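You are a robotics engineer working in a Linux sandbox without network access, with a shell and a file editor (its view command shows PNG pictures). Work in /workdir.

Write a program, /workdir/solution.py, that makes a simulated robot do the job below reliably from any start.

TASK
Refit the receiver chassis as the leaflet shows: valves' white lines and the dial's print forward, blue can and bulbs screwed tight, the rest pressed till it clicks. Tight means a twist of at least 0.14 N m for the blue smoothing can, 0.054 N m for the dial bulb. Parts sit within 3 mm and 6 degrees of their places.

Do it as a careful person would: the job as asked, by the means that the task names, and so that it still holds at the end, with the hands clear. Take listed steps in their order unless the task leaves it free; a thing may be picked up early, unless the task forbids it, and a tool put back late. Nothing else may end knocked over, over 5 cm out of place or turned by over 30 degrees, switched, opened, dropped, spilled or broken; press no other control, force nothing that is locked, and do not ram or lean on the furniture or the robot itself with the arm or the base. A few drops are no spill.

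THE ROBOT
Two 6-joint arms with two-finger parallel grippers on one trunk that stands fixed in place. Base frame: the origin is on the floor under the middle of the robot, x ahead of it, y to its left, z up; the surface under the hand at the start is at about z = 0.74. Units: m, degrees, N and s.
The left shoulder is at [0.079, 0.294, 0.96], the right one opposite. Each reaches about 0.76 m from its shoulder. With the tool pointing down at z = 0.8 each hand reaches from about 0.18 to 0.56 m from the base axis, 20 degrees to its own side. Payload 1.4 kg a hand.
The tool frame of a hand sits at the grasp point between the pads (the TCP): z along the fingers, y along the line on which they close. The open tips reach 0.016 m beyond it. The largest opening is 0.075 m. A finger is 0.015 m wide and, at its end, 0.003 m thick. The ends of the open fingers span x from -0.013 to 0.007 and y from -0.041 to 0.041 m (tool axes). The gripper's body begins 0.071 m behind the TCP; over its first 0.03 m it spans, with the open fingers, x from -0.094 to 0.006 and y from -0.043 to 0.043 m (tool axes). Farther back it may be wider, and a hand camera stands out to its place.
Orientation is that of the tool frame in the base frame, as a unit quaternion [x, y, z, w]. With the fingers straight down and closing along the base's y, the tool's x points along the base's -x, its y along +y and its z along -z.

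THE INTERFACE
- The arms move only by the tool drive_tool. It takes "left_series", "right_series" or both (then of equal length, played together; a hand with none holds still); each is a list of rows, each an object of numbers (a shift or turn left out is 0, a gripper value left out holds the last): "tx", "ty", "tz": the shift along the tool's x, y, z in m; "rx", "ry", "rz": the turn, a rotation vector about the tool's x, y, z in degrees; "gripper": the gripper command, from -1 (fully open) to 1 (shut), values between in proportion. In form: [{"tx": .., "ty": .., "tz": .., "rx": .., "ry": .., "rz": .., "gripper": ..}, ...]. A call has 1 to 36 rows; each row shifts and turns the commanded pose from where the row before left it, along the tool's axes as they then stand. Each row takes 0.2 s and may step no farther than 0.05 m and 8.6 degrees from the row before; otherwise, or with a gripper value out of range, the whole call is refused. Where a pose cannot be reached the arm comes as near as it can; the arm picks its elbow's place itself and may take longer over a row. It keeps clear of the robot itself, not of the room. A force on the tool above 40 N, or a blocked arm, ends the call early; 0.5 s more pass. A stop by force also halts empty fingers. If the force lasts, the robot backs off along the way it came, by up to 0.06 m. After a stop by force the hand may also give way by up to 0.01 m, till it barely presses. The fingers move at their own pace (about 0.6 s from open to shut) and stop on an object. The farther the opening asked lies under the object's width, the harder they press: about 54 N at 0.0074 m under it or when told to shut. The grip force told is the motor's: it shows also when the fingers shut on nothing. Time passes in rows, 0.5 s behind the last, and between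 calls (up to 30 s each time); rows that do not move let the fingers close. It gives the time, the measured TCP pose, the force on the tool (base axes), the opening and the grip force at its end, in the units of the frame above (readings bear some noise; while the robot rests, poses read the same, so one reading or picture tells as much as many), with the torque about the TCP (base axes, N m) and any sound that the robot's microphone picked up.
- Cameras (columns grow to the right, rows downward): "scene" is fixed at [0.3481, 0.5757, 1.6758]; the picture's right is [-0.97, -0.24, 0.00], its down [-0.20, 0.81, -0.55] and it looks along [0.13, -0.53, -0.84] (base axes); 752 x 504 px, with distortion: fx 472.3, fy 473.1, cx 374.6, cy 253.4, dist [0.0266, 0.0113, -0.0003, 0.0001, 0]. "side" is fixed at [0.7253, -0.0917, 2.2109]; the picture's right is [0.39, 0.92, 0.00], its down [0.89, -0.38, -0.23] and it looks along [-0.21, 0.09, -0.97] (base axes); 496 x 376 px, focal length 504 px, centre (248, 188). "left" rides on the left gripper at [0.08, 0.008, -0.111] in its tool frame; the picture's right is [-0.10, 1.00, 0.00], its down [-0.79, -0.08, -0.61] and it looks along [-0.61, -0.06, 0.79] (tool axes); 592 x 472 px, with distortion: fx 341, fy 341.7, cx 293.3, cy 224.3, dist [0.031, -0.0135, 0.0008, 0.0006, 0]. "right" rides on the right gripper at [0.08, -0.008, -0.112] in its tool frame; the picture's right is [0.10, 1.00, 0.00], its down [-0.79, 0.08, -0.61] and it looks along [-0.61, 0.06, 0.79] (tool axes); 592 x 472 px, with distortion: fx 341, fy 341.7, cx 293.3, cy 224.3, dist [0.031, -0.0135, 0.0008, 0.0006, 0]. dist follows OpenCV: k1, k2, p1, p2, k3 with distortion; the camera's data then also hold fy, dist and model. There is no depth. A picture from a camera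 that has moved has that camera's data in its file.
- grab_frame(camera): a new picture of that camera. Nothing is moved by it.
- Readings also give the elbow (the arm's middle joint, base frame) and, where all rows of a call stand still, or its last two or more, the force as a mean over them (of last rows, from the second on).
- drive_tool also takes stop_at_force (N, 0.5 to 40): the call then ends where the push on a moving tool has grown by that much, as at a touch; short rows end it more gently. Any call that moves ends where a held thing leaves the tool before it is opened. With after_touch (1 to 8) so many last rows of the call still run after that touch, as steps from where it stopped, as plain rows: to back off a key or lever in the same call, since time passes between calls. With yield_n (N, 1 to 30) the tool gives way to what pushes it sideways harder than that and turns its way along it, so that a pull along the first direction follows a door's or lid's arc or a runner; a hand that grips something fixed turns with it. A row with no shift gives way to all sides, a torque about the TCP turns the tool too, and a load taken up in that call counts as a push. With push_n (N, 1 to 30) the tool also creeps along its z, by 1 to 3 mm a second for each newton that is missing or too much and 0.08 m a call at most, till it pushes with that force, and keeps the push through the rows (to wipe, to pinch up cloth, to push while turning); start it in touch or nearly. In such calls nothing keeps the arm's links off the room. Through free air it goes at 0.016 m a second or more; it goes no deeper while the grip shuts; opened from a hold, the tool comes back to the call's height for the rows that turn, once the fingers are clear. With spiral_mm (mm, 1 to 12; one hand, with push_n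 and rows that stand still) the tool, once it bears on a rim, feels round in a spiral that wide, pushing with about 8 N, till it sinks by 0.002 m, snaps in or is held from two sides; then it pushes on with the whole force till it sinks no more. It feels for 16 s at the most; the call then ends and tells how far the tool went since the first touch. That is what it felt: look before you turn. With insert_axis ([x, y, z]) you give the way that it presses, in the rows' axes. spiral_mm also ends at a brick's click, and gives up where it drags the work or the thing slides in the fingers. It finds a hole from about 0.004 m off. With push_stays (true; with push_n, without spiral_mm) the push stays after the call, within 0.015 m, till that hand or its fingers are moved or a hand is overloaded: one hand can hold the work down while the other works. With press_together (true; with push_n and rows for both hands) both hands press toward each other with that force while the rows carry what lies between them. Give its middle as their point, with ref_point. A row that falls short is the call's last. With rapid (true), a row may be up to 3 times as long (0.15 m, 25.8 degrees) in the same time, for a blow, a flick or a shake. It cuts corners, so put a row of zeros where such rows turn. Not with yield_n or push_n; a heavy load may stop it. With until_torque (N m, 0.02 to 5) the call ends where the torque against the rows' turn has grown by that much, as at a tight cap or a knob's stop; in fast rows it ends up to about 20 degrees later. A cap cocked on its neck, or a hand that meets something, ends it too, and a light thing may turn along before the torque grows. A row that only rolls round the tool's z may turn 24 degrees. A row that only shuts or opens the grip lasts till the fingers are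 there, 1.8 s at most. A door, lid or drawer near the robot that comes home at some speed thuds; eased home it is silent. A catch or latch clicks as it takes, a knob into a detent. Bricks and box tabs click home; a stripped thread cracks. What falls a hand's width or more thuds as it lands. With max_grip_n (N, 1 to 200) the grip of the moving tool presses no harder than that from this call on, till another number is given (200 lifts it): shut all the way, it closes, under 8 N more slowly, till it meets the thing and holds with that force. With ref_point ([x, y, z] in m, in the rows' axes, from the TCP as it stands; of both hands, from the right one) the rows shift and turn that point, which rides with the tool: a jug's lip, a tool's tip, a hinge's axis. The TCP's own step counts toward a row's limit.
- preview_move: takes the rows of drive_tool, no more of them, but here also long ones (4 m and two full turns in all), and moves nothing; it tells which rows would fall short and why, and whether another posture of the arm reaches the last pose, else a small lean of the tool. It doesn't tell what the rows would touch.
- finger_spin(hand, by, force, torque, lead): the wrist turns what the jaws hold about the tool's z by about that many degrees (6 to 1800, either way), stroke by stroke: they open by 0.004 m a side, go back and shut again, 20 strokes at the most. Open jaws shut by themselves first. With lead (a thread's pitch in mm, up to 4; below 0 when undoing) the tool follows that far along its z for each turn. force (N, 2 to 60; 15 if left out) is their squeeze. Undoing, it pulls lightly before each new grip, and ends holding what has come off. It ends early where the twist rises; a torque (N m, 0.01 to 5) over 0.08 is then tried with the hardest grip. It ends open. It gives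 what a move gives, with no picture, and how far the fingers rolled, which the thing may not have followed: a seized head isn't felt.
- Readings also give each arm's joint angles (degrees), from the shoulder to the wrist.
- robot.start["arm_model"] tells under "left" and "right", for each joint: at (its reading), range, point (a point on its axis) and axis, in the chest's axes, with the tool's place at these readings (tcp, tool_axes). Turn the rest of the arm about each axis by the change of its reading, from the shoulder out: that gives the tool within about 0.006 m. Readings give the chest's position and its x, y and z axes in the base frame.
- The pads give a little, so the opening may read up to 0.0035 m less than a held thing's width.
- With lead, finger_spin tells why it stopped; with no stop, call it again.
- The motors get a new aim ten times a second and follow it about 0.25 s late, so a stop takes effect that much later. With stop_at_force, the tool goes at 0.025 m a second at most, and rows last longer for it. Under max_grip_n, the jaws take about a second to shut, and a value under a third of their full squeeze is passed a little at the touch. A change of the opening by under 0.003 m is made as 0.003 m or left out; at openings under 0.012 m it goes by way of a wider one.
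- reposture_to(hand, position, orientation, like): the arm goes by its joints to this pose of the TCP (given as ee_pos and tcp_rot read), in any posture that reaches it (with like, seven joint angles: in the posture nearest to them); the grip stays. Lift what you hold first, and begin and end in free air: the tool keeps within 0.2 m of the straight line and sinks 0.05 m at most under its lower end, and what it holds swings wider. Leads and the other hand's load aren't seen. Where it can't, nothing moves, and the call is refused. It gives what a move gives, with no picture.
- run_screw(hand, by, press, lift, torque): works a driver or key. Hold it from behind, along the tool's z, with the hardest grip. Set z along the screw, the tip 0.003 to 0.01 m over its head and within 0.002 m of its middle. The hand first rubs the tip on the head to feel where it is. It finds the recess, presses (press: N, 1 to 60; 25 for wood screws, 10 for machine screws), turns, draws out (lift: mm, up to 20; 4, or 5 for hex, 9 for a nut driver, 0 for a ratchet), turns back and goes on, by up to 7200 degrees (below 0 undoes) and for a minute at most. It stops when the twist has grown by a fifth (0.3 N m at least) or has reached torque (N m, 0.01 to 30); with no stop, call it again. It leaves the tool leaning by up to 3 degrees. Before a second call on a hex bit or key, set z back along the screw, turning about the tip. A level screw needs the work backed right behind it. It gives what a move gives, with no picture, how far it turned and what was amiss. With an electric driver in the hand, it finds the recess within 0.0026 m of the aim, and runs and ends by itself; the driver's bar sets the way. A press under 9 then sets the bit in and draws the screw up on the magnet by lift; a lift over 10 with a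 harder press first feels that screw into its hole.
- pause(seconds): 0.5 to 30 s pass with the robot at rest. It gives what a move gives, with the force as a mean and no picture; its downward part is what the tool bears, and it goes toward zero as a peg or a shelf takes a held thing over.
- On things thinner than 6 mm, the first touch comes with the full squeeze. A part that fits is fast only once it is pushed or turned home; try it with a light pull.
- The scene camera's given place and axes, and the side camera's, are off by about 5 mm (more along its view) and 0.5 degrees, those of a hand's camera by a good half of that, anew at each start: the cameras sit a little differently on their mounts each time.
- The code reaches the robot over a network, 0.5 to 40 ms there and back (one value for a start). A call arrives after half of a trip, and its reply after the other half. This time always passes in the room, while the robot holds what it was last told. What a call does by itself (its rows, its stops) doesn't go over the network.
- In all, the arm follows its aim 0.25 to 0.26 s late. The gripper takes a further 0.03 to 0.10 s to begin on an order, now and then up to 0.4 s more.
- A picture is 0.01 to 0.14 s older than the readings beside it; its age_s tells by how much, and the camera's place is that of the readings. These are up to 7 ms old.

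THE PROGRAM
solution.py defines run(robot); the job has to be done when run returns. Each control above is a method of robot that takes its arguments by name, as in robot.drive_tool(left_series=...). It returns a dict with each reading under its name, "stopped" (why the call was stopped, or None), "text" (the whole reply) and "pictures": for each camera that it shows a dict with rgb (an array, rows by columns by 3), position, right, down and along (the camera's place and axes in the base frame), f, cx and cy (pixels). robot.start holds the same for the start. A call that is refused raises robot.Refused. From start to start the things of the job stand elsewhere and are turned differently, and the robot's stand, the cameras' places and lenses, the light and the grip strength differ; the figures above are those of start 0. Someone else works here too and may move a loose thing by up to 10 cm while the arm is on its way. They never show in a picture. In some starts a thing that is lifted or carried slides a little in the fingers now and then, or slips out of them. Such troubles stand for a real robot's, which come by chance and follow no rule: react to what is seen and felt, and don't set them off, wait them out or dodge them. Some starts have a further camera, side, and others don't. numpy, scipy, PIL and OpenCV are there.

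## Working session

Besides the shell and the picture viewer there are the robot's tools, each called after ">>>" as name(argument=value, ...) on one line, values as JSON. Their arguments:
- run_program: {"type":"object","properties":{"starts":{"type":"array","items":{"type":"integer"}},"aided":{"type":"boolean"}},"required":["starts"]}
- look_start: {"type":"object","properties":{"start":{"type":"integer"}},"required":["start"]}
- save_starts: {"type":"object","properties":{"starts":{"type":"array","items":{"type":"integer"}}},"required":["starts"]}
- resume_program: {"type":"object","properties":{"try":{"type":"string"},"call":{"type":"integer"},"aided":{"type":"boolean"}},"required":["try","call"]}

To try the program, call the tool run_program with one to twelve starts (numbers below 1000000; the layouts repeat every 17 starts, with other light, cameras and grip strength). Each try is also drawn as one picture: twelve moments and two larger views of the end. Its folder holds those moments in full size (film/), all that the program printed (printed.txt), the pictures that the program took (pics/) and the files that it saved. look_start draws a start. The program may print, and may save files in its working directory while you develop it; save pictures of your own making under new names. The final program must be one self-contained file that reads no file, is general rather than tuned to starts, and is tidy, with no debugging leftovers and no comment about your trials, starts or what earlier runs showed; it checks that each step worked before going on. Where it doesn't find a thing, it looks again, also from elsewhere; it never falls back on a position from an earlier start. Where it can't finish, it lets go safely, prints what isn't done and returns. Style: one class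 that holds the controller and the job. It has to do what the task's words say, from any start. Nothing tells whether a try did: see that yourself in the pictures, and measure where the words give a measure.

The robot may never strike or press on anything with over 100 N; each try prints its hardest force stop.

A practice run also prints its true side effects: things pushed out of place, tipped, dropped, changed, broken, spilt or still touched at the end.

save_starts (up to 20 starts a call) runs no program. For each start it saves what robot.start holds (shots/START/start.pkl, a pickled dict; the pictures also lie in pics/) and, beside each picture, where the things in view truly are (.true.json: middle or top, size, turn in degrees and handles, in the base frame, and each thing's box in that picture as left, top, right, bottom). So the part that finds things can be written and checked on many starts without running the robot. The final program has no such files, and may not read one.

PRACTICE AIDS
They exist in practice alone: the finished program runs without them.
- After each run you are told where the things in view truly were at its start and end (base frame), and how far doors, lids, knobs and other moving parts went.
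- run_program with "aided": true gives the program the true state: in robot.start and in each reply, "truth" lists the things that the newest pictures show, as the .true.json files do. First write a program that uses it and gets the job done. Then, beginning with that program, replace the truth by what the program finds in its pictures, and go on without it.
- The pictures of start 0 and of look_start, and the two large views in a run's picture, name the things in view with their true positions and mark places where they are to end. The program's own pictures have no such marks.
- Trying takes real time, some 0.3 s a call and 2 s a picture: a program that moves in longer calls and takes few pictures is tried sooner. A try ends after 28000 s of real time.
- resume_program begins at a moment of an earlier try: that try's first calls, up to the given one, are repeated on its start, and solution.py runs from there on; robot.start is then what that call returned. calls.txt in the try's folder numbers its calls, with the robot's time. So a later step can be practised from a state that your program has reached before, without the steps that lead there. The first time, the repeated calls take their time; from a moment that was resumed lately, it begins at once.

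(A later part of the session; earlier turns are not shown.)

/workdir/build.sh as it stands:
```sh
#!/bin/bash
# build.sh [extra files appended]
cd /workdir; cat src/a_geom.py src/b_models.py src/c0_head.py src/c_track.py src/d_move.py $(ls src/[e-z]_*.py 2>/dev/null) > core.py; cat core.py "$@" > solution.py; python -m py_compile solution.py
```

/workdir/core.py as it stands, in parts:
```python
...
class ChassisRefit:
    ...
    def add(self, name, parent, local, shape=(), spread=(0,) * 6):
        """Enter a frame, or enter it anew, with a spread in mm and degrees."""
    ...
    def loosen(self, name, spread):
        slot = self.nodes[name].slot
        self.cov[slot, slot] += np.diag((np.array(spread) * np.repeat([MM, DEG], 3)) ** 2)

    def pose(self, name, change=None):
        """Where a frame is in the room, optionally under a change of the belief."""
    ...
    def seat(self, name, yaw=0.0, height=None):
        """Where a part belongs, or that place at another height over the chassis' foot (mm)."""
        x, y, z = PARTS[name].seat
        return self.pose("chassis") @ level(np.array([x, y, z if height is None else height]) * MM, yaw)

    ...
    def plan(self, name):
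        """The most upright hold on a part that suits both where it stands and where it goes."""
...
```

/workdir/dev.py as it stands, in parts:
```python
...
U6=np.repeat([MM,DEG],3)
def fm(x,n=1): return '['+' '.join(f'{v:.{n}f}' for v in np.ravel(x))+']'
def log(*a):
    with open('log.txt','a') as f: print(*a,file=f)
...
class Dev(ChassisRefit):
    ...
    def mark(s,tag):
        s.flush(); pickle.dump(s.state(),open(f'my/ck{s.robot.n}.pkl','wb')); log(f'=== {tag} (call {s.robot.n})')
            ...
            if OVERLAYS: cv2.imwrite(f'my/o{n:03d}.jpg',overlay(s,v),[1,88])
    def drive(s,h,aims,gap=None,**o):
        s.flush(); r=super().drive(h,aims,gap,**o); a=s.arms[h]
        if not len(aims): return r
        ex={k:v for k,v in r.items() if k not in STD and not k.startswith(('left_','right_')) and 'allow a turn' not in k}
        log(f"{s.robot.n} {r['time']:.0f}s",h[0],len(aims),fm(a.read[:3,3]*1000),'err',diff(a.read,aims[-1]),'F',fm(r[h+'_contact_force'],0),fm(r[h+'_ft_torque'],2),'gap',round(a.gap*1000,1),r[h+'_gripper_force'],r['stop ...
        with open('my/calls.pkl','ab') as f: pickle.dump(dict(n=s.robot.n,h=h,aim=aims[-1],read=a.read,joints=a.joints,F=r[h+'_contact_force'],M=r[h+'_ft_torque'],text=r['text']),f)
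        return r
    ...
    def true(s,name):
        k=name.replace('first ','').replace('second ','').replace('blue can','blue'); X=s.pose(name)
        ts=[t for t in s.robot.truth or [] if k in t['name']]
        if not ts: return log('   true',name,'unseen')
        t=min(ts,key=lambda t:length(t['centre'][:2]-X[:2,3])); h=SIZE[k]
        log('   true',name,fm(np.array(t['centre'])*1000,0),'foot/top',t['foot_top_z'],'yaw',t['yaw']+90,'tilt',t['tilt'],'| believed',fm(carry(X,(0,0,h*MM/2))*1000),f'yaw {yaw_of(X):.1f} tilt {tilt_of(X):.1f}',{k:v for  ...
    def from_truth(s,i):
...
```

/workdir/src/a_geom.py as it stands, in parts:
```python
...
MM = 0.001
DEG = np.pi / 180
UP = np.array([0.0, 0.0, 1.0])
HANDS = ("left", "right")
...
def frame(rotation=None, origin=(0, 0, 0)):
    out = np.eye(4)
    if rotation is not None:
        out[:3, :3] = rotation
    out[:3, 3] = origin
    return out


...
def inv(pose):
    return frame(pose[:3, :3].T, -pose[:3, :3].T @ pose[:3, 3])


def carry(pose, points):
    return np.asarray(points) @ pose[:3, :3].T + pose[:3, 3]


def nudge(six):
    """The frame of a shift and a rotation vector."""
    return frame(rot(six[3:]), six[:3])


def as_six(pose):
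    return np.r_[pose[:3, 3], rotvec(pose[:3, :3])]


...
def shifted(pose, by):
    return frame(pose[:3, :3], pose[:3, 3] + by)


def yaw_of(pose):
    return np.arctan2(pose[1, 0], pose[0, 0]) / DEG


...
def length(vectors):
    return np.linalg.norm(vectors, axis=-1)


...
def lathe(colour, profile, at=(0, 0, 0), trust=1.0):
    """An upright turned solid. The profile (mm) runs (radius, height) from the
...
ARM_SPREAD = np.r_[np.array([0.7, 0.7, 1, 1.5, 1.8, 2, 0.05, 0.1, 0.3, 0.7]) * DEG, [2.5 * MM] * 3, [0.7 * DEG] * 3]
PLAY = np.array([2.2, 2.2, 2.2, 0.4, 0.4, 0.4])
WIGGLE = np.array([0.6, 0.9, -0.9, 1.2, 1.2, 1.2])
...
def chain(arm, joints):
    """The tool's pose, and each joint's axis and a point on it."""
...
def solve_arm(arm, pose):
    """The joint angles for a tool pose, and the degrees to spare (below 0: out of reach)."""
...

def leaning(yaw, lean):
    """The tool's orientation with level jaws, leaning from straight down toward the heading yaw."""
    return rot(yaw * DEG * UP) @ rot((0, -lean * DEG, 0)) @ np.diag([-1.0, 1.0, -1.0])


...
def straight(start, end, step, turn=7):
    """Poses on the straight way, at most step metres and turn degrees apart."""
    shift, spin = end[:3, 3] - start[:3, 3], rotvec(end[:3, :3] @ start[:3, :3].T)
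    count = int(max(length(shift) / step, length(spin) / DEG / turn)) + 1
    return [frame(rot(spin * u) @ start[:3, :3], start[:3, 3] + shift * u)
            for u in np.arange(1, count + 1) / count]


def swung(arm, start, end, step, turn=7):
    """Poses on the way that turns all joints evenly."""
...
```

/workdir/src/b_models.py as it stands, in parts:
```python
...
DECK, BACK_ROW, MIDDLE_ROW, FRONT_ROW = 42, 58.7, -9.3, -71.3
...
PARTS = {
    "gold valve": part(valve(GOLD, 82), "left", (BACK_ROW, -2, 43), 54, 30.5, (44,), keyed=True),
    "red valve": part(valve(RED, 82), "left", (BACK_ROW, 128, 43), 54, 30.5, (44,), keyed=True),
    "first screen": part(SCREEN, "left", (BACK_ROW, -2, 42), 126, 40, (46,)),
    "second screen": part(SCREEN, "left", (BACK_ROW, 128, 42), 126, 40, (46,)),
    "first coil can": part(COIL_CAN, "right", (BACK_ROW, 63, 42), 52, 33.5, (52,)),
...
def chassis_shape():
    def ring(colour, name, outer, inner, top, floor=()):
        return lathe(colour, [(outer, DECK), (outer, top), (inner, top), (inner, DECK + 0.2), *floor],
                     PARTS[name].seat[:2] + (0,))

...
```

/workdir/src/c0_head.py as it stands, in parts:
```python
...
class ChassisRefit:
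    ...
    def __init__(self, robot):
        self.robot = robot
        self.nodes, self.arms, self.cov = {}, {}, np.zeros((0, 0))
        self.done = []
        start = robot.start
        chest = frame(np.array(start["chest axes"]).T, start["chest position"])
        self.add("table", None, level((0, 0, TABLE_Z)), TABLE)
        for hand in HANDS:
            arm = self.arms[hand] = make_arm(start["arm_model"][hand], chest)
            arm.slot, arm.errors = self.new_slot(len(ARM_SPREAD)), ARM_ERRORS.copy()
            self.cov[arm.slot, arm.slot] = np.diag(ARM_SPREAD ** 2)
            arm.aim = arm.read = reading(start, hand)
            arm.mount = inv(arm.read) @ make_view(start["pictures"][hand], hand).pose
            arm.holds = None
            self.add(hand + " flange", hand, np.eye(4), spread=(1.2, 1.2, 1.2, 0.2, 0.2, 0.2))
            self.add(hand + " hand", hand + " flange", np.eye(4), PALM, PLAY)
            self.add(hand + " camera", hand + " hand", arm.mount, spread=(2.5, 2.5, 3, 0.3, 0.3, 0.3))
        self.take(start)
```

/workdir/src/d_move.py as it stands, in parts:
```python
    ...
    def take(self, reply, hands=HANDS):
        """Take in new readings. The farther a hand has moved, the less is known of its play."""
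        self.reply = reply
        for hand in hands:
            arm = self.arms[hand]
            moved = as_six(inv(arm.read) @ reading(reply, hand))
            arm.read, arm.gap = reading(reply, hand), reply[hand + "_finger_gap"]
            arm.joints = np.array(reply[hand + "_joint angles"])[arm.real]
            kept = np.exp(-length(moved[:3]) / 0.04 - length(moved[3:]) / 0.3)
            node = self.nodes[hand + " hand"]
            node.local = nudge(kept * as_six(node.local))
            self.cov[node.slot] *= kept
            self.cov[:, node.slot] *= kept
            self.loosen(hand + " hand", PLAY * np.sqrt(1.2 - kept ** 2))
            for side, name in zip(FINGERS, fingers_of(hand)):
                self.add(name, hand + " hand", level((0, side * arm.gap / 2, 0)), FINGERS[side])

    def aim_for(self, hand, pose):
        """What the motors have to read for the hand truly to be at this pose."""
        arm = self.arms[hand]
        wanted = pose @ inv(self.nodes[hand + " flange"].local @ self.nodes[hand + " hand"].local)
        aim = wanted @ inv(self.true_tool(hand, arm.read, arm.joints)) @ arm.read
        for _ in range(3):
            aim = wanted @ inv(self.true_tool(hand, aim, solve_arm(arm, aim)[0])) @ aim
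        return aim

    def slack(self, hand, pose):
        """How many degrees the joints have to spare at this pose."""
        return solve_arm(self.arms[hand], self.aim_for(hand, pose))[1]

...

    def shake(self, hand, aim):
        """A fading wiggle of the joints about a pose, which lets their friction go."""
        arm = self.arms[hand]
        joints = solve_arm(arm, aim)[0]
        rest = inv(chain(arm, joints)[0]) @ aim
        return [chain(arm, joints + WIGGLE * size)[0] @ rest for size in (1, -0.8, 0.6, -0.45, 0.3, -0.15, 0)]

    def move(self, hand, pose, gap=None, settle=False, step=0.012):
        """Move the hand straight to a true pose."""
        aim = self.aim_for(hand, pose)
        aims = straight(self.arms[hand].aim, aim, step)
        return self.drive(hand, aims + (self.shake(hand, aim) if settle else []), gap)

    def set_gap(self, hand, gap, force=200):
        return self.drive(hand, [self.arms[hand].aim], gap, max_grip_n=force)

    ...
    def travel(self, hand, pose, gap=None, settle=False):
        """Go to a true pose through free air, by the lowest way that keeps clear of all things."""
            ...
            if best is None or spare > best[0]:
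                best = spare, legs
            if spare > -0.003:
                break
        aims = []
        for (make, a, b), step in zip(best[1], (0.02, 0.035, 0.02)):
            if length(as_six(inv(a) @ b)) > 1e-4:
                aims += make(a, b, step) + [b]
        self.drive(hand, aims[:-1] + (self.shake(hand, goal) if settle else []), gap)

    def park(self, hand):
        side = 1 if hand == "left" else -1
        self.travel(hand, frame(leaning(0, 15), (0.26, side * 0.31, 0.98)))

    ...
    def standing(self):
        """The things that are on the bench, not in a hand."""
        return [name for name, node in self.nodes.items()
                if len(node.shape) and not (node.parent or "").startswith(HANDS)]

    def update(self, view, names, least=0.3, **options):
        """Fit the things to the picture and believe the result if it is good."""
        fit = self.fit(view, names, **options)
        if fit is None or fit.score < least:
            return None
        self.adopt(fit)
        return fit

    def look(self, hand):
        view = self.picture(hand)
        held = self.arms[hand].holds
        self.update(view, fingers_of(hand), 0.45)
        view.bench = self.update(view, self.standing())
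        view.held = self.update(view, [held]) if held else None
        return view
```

View /workdir/v/m1.png

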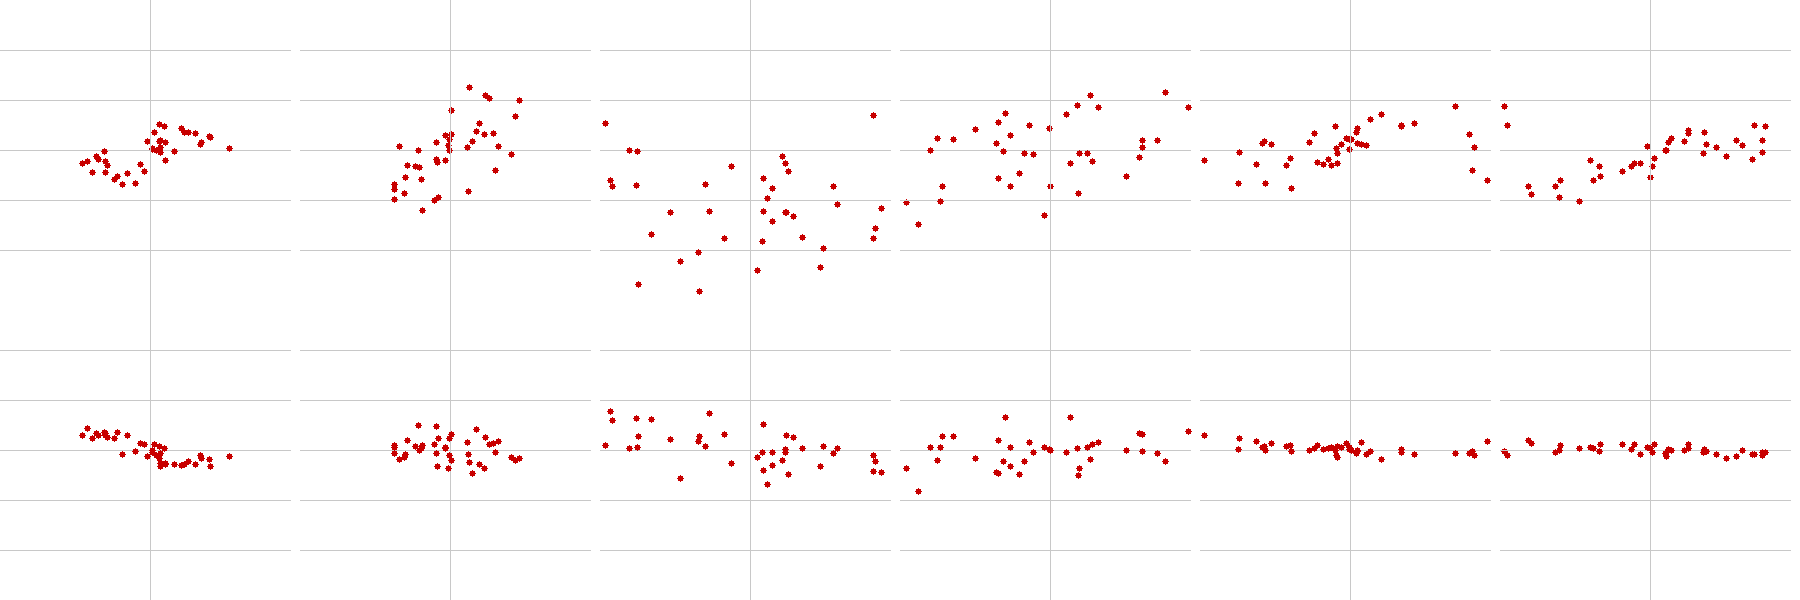

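```bash
cd /workdir && python - <<'EOF'
p='src/a_geom.py'; s=open(p).read()
s=s.replace("PLAY = np.array([2.2, 2.2, 2.2, 0.4, 0.4, 0.4])","PLAY = np.array([1.5, 1.5, 1.5, 0.3, 0.3, 0.3])\nSTIFFNESS = np.array([80, 80, 80, 10, 10, 10]) * DEG")
s=s.replace('''def leaning(yaw''','''def bent(arm, aim, by):
    """The pose that results when the joints are turned on from this one."""
    joints = solve_arm(arm, aim)[0]
    return chain(arm, joints + by)[0] @ inv(chain(arm, joints)[0]) @ aim


def shaken(arm, aims):
    """These poses with a wiggle of the joints that fades at the end: it lets their friction go."""
    sizes = [1] * (len(aims) - 1) + [1, 0.8, 0.6, 0.45, 0.3, 0.15, 0]
    return [bent(arm, aims[min(k, len(aims) - 1)], WIGGLE * size * (-1) ** (len(aims) - 1 - k))
            for k, size in enumerate(sizes)]


def loaded(arm, aim, force, point, torque=(0, 0, 0)):
    """The aim that makes the soft joints, held at a pose, bear on a point with this force and torque."""
    _, axes, points = chain(arm, solve_arm(arm, aim)[0])
    return bent(arm, aim, (np.cross(axes, point - points) @ force + axes @ torque) / STIFFNESS)


def leaning(yaw''')
s=s.replace('''def yaw_of(pose)''','''def apart(first, second):
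    """How far two frames are from each other: millimetres and degrees."""
    six = as_six(inv(first) @ second)
    return length(six[:3]) / MM, length(six[3:]) / DEG


def yaw_of(pose)''')
open(p,'w').write(s)

p='src/d_move.py'; s=open(p).read()
a=s.index("    def shake(self"); b=s.index("    def set_gap")
s=s[:a]+'''    def move(self, hand, pose, gap=None, step=0.012, free=True):
        """Bring the hand straight to a true pose. In free air, learn how far it droops there."""
        arm = self.arms[hand]
        self.drive(hand, shaken(arm, straight(arm.aim, self.aim_for(hand, pose), step, 3)), gap)
        if free:
            self.note_droop(hand)

    def note_droop(self, hand):
        arm = self.arms[hand]
        if 0 < apart(arm.read, arm.aim)[0] < 12:
            arm.droop = arm.droop + arm.doubt * (as_six(inv(arm.read) @ arm.aim) - arm.droop)
            arm.doubt = 0.5

'''+s[b:]
s=s.replace("""@ aim
        return aim
""","""@ aim
        return aim @ nudge(arm.droop)
""").replace('"""What the motors have to read for the hand truly to be at this pose."""','"""What to ask of the motors for the hand truly to be at this pose."""')
s=s.replace("""            node = self.nodes[hand + " hand"]
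""","""            arm.droop, arm.doubt = arm.droop * kept ** 0.15, 1 - (1 - arm.doubt) * kept ** 0.3
            node = self.nodes[hand + " hand"]
""")
s=s.replace("""(self.shake(hand, goal) if settle else []), gap)
""","""(shaken(arm, [goal]) if settle else []), gap)
        if settle:
            self.note_droop(hand)
""")
s=s.replace("""        view.bench = self.update(view, self.standing())
""","""        view.bench = self.update(view, self.standing(), 0.42)
        if view.bench is None:
            self.loosen(hand + " hand", 3 * PLAY)
            view.bench = self.update(view, self.standing())
""")
a=s.index("    def slack(self"); b=s.index("    def drive(")
s=s[:a]+s[b:]
open(p,'w').write(s)
p='src/c0_head.py'; s=open(p).read()
s=s.replace("arm.holds = None","arm.holds, arm.droop, arm.doubt = None, np.zeros(6), 1.0")
open(p,'w').write(s)
p='src/b_models.py'; s=open(p).read()
s=s.replace(", 43), 54,",", 42.3), 54,")
s=s.replace("""    def ring(colour, name, outer, inner, top, floor=()):
        return lathe(colour, [(outer, DECK), (outer, top), (inner, top), (inner, DECK + 0.2), *floor],""","""    def ring(colour, name, outer, inner, top, floor=()):
        return lathe(colour, [(outer, DECK), (outer, top), (inner + 1.3, top), (inner, top - 1.3), (inner, DECK + 0.2), *floor],""")
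open(p,'w').write(s)
EOF
cat > src/f_work.py <<'EOF'

    # ------------------------------------------------------------ handling a part

    def pick(self, name, grasp):
        spec, hand = PARTS[name], PARTS[name].hand
        self.travel(hand, shifted(self.pose(name) @ grasp.hold, UP * 0.045), (spec.width + 14) * MM, settle=True)
        self.look(hand)
        for _ in range(3):
            self.move(hand, self.pose(name) @ grasp.hold)
            self.look(hand)
            if apart(self.pose(hand + " hand"), self.pose(name) @ grasp.hold)[0] < 2:
                break
        self.grip(name)
        self.move(hand, shifted(self.pose(hand + " hand"), UP * 0.025), step=0.005)
        self.look(hand)

    def grip(self, name, force=200):
        spec, hand = PARTS[name], PARTS[name].hand
        self.set_gap(hand, 0, force)
        local = inv(self.pose(hand + " hand")) @ self.pose(name)
        local[1, 3] = 0
        self.add(name, hand + " hand", local, spec.shape, (1, 1, 1, 1.5, 1.5, 0))
        self.arms[hand].holds = name

    def release(self, name):
        spec, hand = PARTS[name], PARTS[name].hand
        self.add(name, "chassis", inv(self.pose("chassis")) @ self.pose(name), spec.shape, (1, 1, 1, 1, 1, 0))
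        self.arms[hand].holds = None
        self.set_gap(hand, (spec.width + 14) * MM)

    def carrying(self, name, pose):
        """The hand's pose that puts the held part at this pose."""
        return pose @ inv(self.nodes[name].local)

    def off_seat(self, name):
        """Where a part's foot is against its place, in mm along the chassis' axes."""
        return carry(inv(self.seat(name)), self.pose(name)[:3, 3]) / MM

    def line_up(self, name, yaw):
        """Bring the held part's foot just over where it enters."""
        spec, hand = PARTS[name], PARTS[name].hand
        self.travel(hand, self.carrying(name, self.seat(name, yaw, spec.rim + 14)), settle=True)
        self.look(hand)
        for _ in range(4):
            self.move(hand, self.carrying(name, self.seat(name, yaw, spec.rim + 5)))
            self.look(hand)
            if length(self.off_seat(name)[:2]) < 1:
                break

    def bear(self, hand, base, force, point, torque=(0, 0, 0)):
        """Ease the push of a hand that stands at the motor pose base to this force."""
        arm = self.arms[hand]
        aim = loaded(arm, base, force, point, torque)
        return self.drive(hand, swung(arm, arm.aim, aim, 0.025, 4) + [aim] * 2)

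    def press(self, name, yaw):
        """Push the held part straight down, harder and harder, till it clicks."""
        hand = PARTS[name].hand
        base = self.aim_for(hand, self.carrying(name, self.seat(name, yaw)))
        foot = (base @ self.nodes[name].local)[:3, 3]
        clicked = any("snap" in self.bear(hand, base, -UP * force, foot).get("heard", "")
                      for force in (5, 10, 15, 20, 25, 30))
        self.bear(hand, base, -UP, foot)
        return clicked

    def lower(self, name, yaw):
        hand = PARTS[name].hand
        self.move(hand, self.carrying(name, self.seat(name, yaw)), step=0.003, free=False)
        self.look(hand)
EOF
cat > x1.py <<'EOF'
def seat_err(s,n,yaw=0): log('SEAT',n,fm(as_six(inv(s.seat(n,yaw))@s.pose(n))/U6),'local',fm(as_six(s.nodes[n].local)/U6))
def xcal(s,h):
    k=1 if h=='left' else -1
    for x,y,z,yaw,lean in((.45,.2,.96,-15,10),(.48,.08,.92,-10,25)):
        s.travel(h,frame(leaning(k*yaw,lean),(x,k*y,z)),.075); s.look(h)
    s.park(h)
def xstart(s,n):
    h=PARTS[n].hand; o=HANDS[h=='left']
    if s.arms[o].read[0,3]>.3: s.park(o)
    s.mark(n); g=s.g=s.plan(n); log('PLAN',n,g.lean,g.turn,g.yaw,round(g.worth,2))
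    s.pick(n,g); s.line_up(n,g.yaw); seat_err(s,n,g.yaw); s.mark('hover'); s.lower(n,g.yaw); seat_err(s,n,g.yaw); s.true(n); s.mark('lowered')
def xfit(s,n):
    h=PARTS[n].hand; xstart(s,n); g=s.g
    log('CLICK',s.press(n,g.yaw)); s.loosen(n,(1,1,1.5,1.5,1.5,0)); s.look(h); seat_err(s,n,g.yaw)
    s.release(n); s.move(h,shifted(s.pose(h+' hand'),UP*.03)); s.look(h); seat_err(s,n,g.yaw); s.true(n)
EOF
cat > x2.py <<'EOF'
def run(robot):
    s=Dev(robot); s.from_truth(2); s.park('left'); xcal(s,'right'); xcal(s,'left')
    for n in list(PARTS)[:9]: xfit(s,n)
    xstart(s,'blue can')
EOF
cat > lg.sh <<'EOF'
#!/bin/bash
# lg.sh run from to : log without good fits
f=$(ls -d /workdir/runs/$1*)/log.txt
awk -v a=${2:-0} -v b=${3:-99999} '/^[0-9]+ /{n=$1} n>=a&&n<=b' $f | grep -v "^   fit p[0-9]* [a-z ]*0\.[5-9][0-9] n=[0-9]* *$" | cut -c1-${4:-200}
EOF
chmod +x lg.sh; ./build.sh dev.py x1.py x2.py
```

```text
(no output)
```

>>> run_program(starts=[2], aided=true)

```text
start 2: the program ran to its end; ended at 541 s after 297 calls; force stops 2, the hardest at 44 N; side effects: rc capacitor is still touched; picture: runs/011_start2/film.png
truly, at the start (base frame, m): receiver chassis middle [0.528, -0.003, 0.784], turned -87.0 degrees; black dial glass middle [0.461, -0.401, 0.774], turned -154.0 degrees; red valve middle [0.543, 0.222, 0.787], turned -64.0 degrees; gold valve middle [0.479, 0.221, 0.787], turned -124.0 degrees; grey valve middle [0.541, 0.288, 0.783], turned -79.0 degrees; glass valve middle [0.605, 0.289, 0.792], turned -104.0 degrees; black valve middle [0.607, 0.223, 0.789], turned -49.0 degrees; cream tuning drum middle [0.477, 0.287, 0.758], turned -89.0 degrees; copper coil can middle [0.562, -0.226, 0.779], turned -91.0 degrees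; silver valve screen middle [0.453, 0.362, 0.771], turned -93.0 degrees; copper coil can middle [0.561, -0.292, 0.779], turned -91.0 degrees; silver valve screen middle [0.703, 0.371, 0.771], turned -78.0 degrees; blue smoothing can middle [0.497, -0.291, 0.781], turned -91.0 degrees; green voltage plug middle [0.498, -0.225, 0.758], turned -91.0 degrees; dial bulb middle [0.434, -0.223, 0.761], turned -91.0 degrees; dial bulb middle [0.433, -0.289, 0.761], turned -91.0 degrees
truly, at the end (base frame, m): receiver chassis middle [0.528, -0.003, 0.784], turned -87.0 degrees; black dial glass middle [0.461, -0.401, 0.774], turned -154.0 degrees; red valve middle [0.557, 0.062, 0.797], turned 17.0 degrees; gold valve middle [0.578, -0.038, 0.797], turned 100.0 degrees; grey valve middle [0.525, 0.059, 0.819], turned -88.0 degrees; glass valve middle [0.528, -0.005, 0.828], turned -88.0 degrees; black valve middle [0.531, -0.069, 0.825], turned -87.0 degrees; cream tuning drum middle [0.474, 0.291, 0.758], turned -90.0 degrees; copper coil can middle [0.593, 0.063, 0.817], turned -79.0 degrees; silver valve screen middle [0.678, 0.196, 0.771], turned 82.0 degrees; copper coil can middle [0.599, -0.067, 0.816], turned -60.0 degrees; silver valve screen middle [0.596, -0.002, 0.813], turned -109.0 degrees; blue smoothing can middle [0.533, -0.133, 0.823], turned -76.0 degrees; green voltage plug middle [0.496, -0.234, 0.758], turned -95.0 degrees; dial bulb middle [0.433, -0.228, 0.761], turned -95.0 degrees; dial bulb middle [0.427, -0.294, 0.761], turned -95.0 degrees
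```

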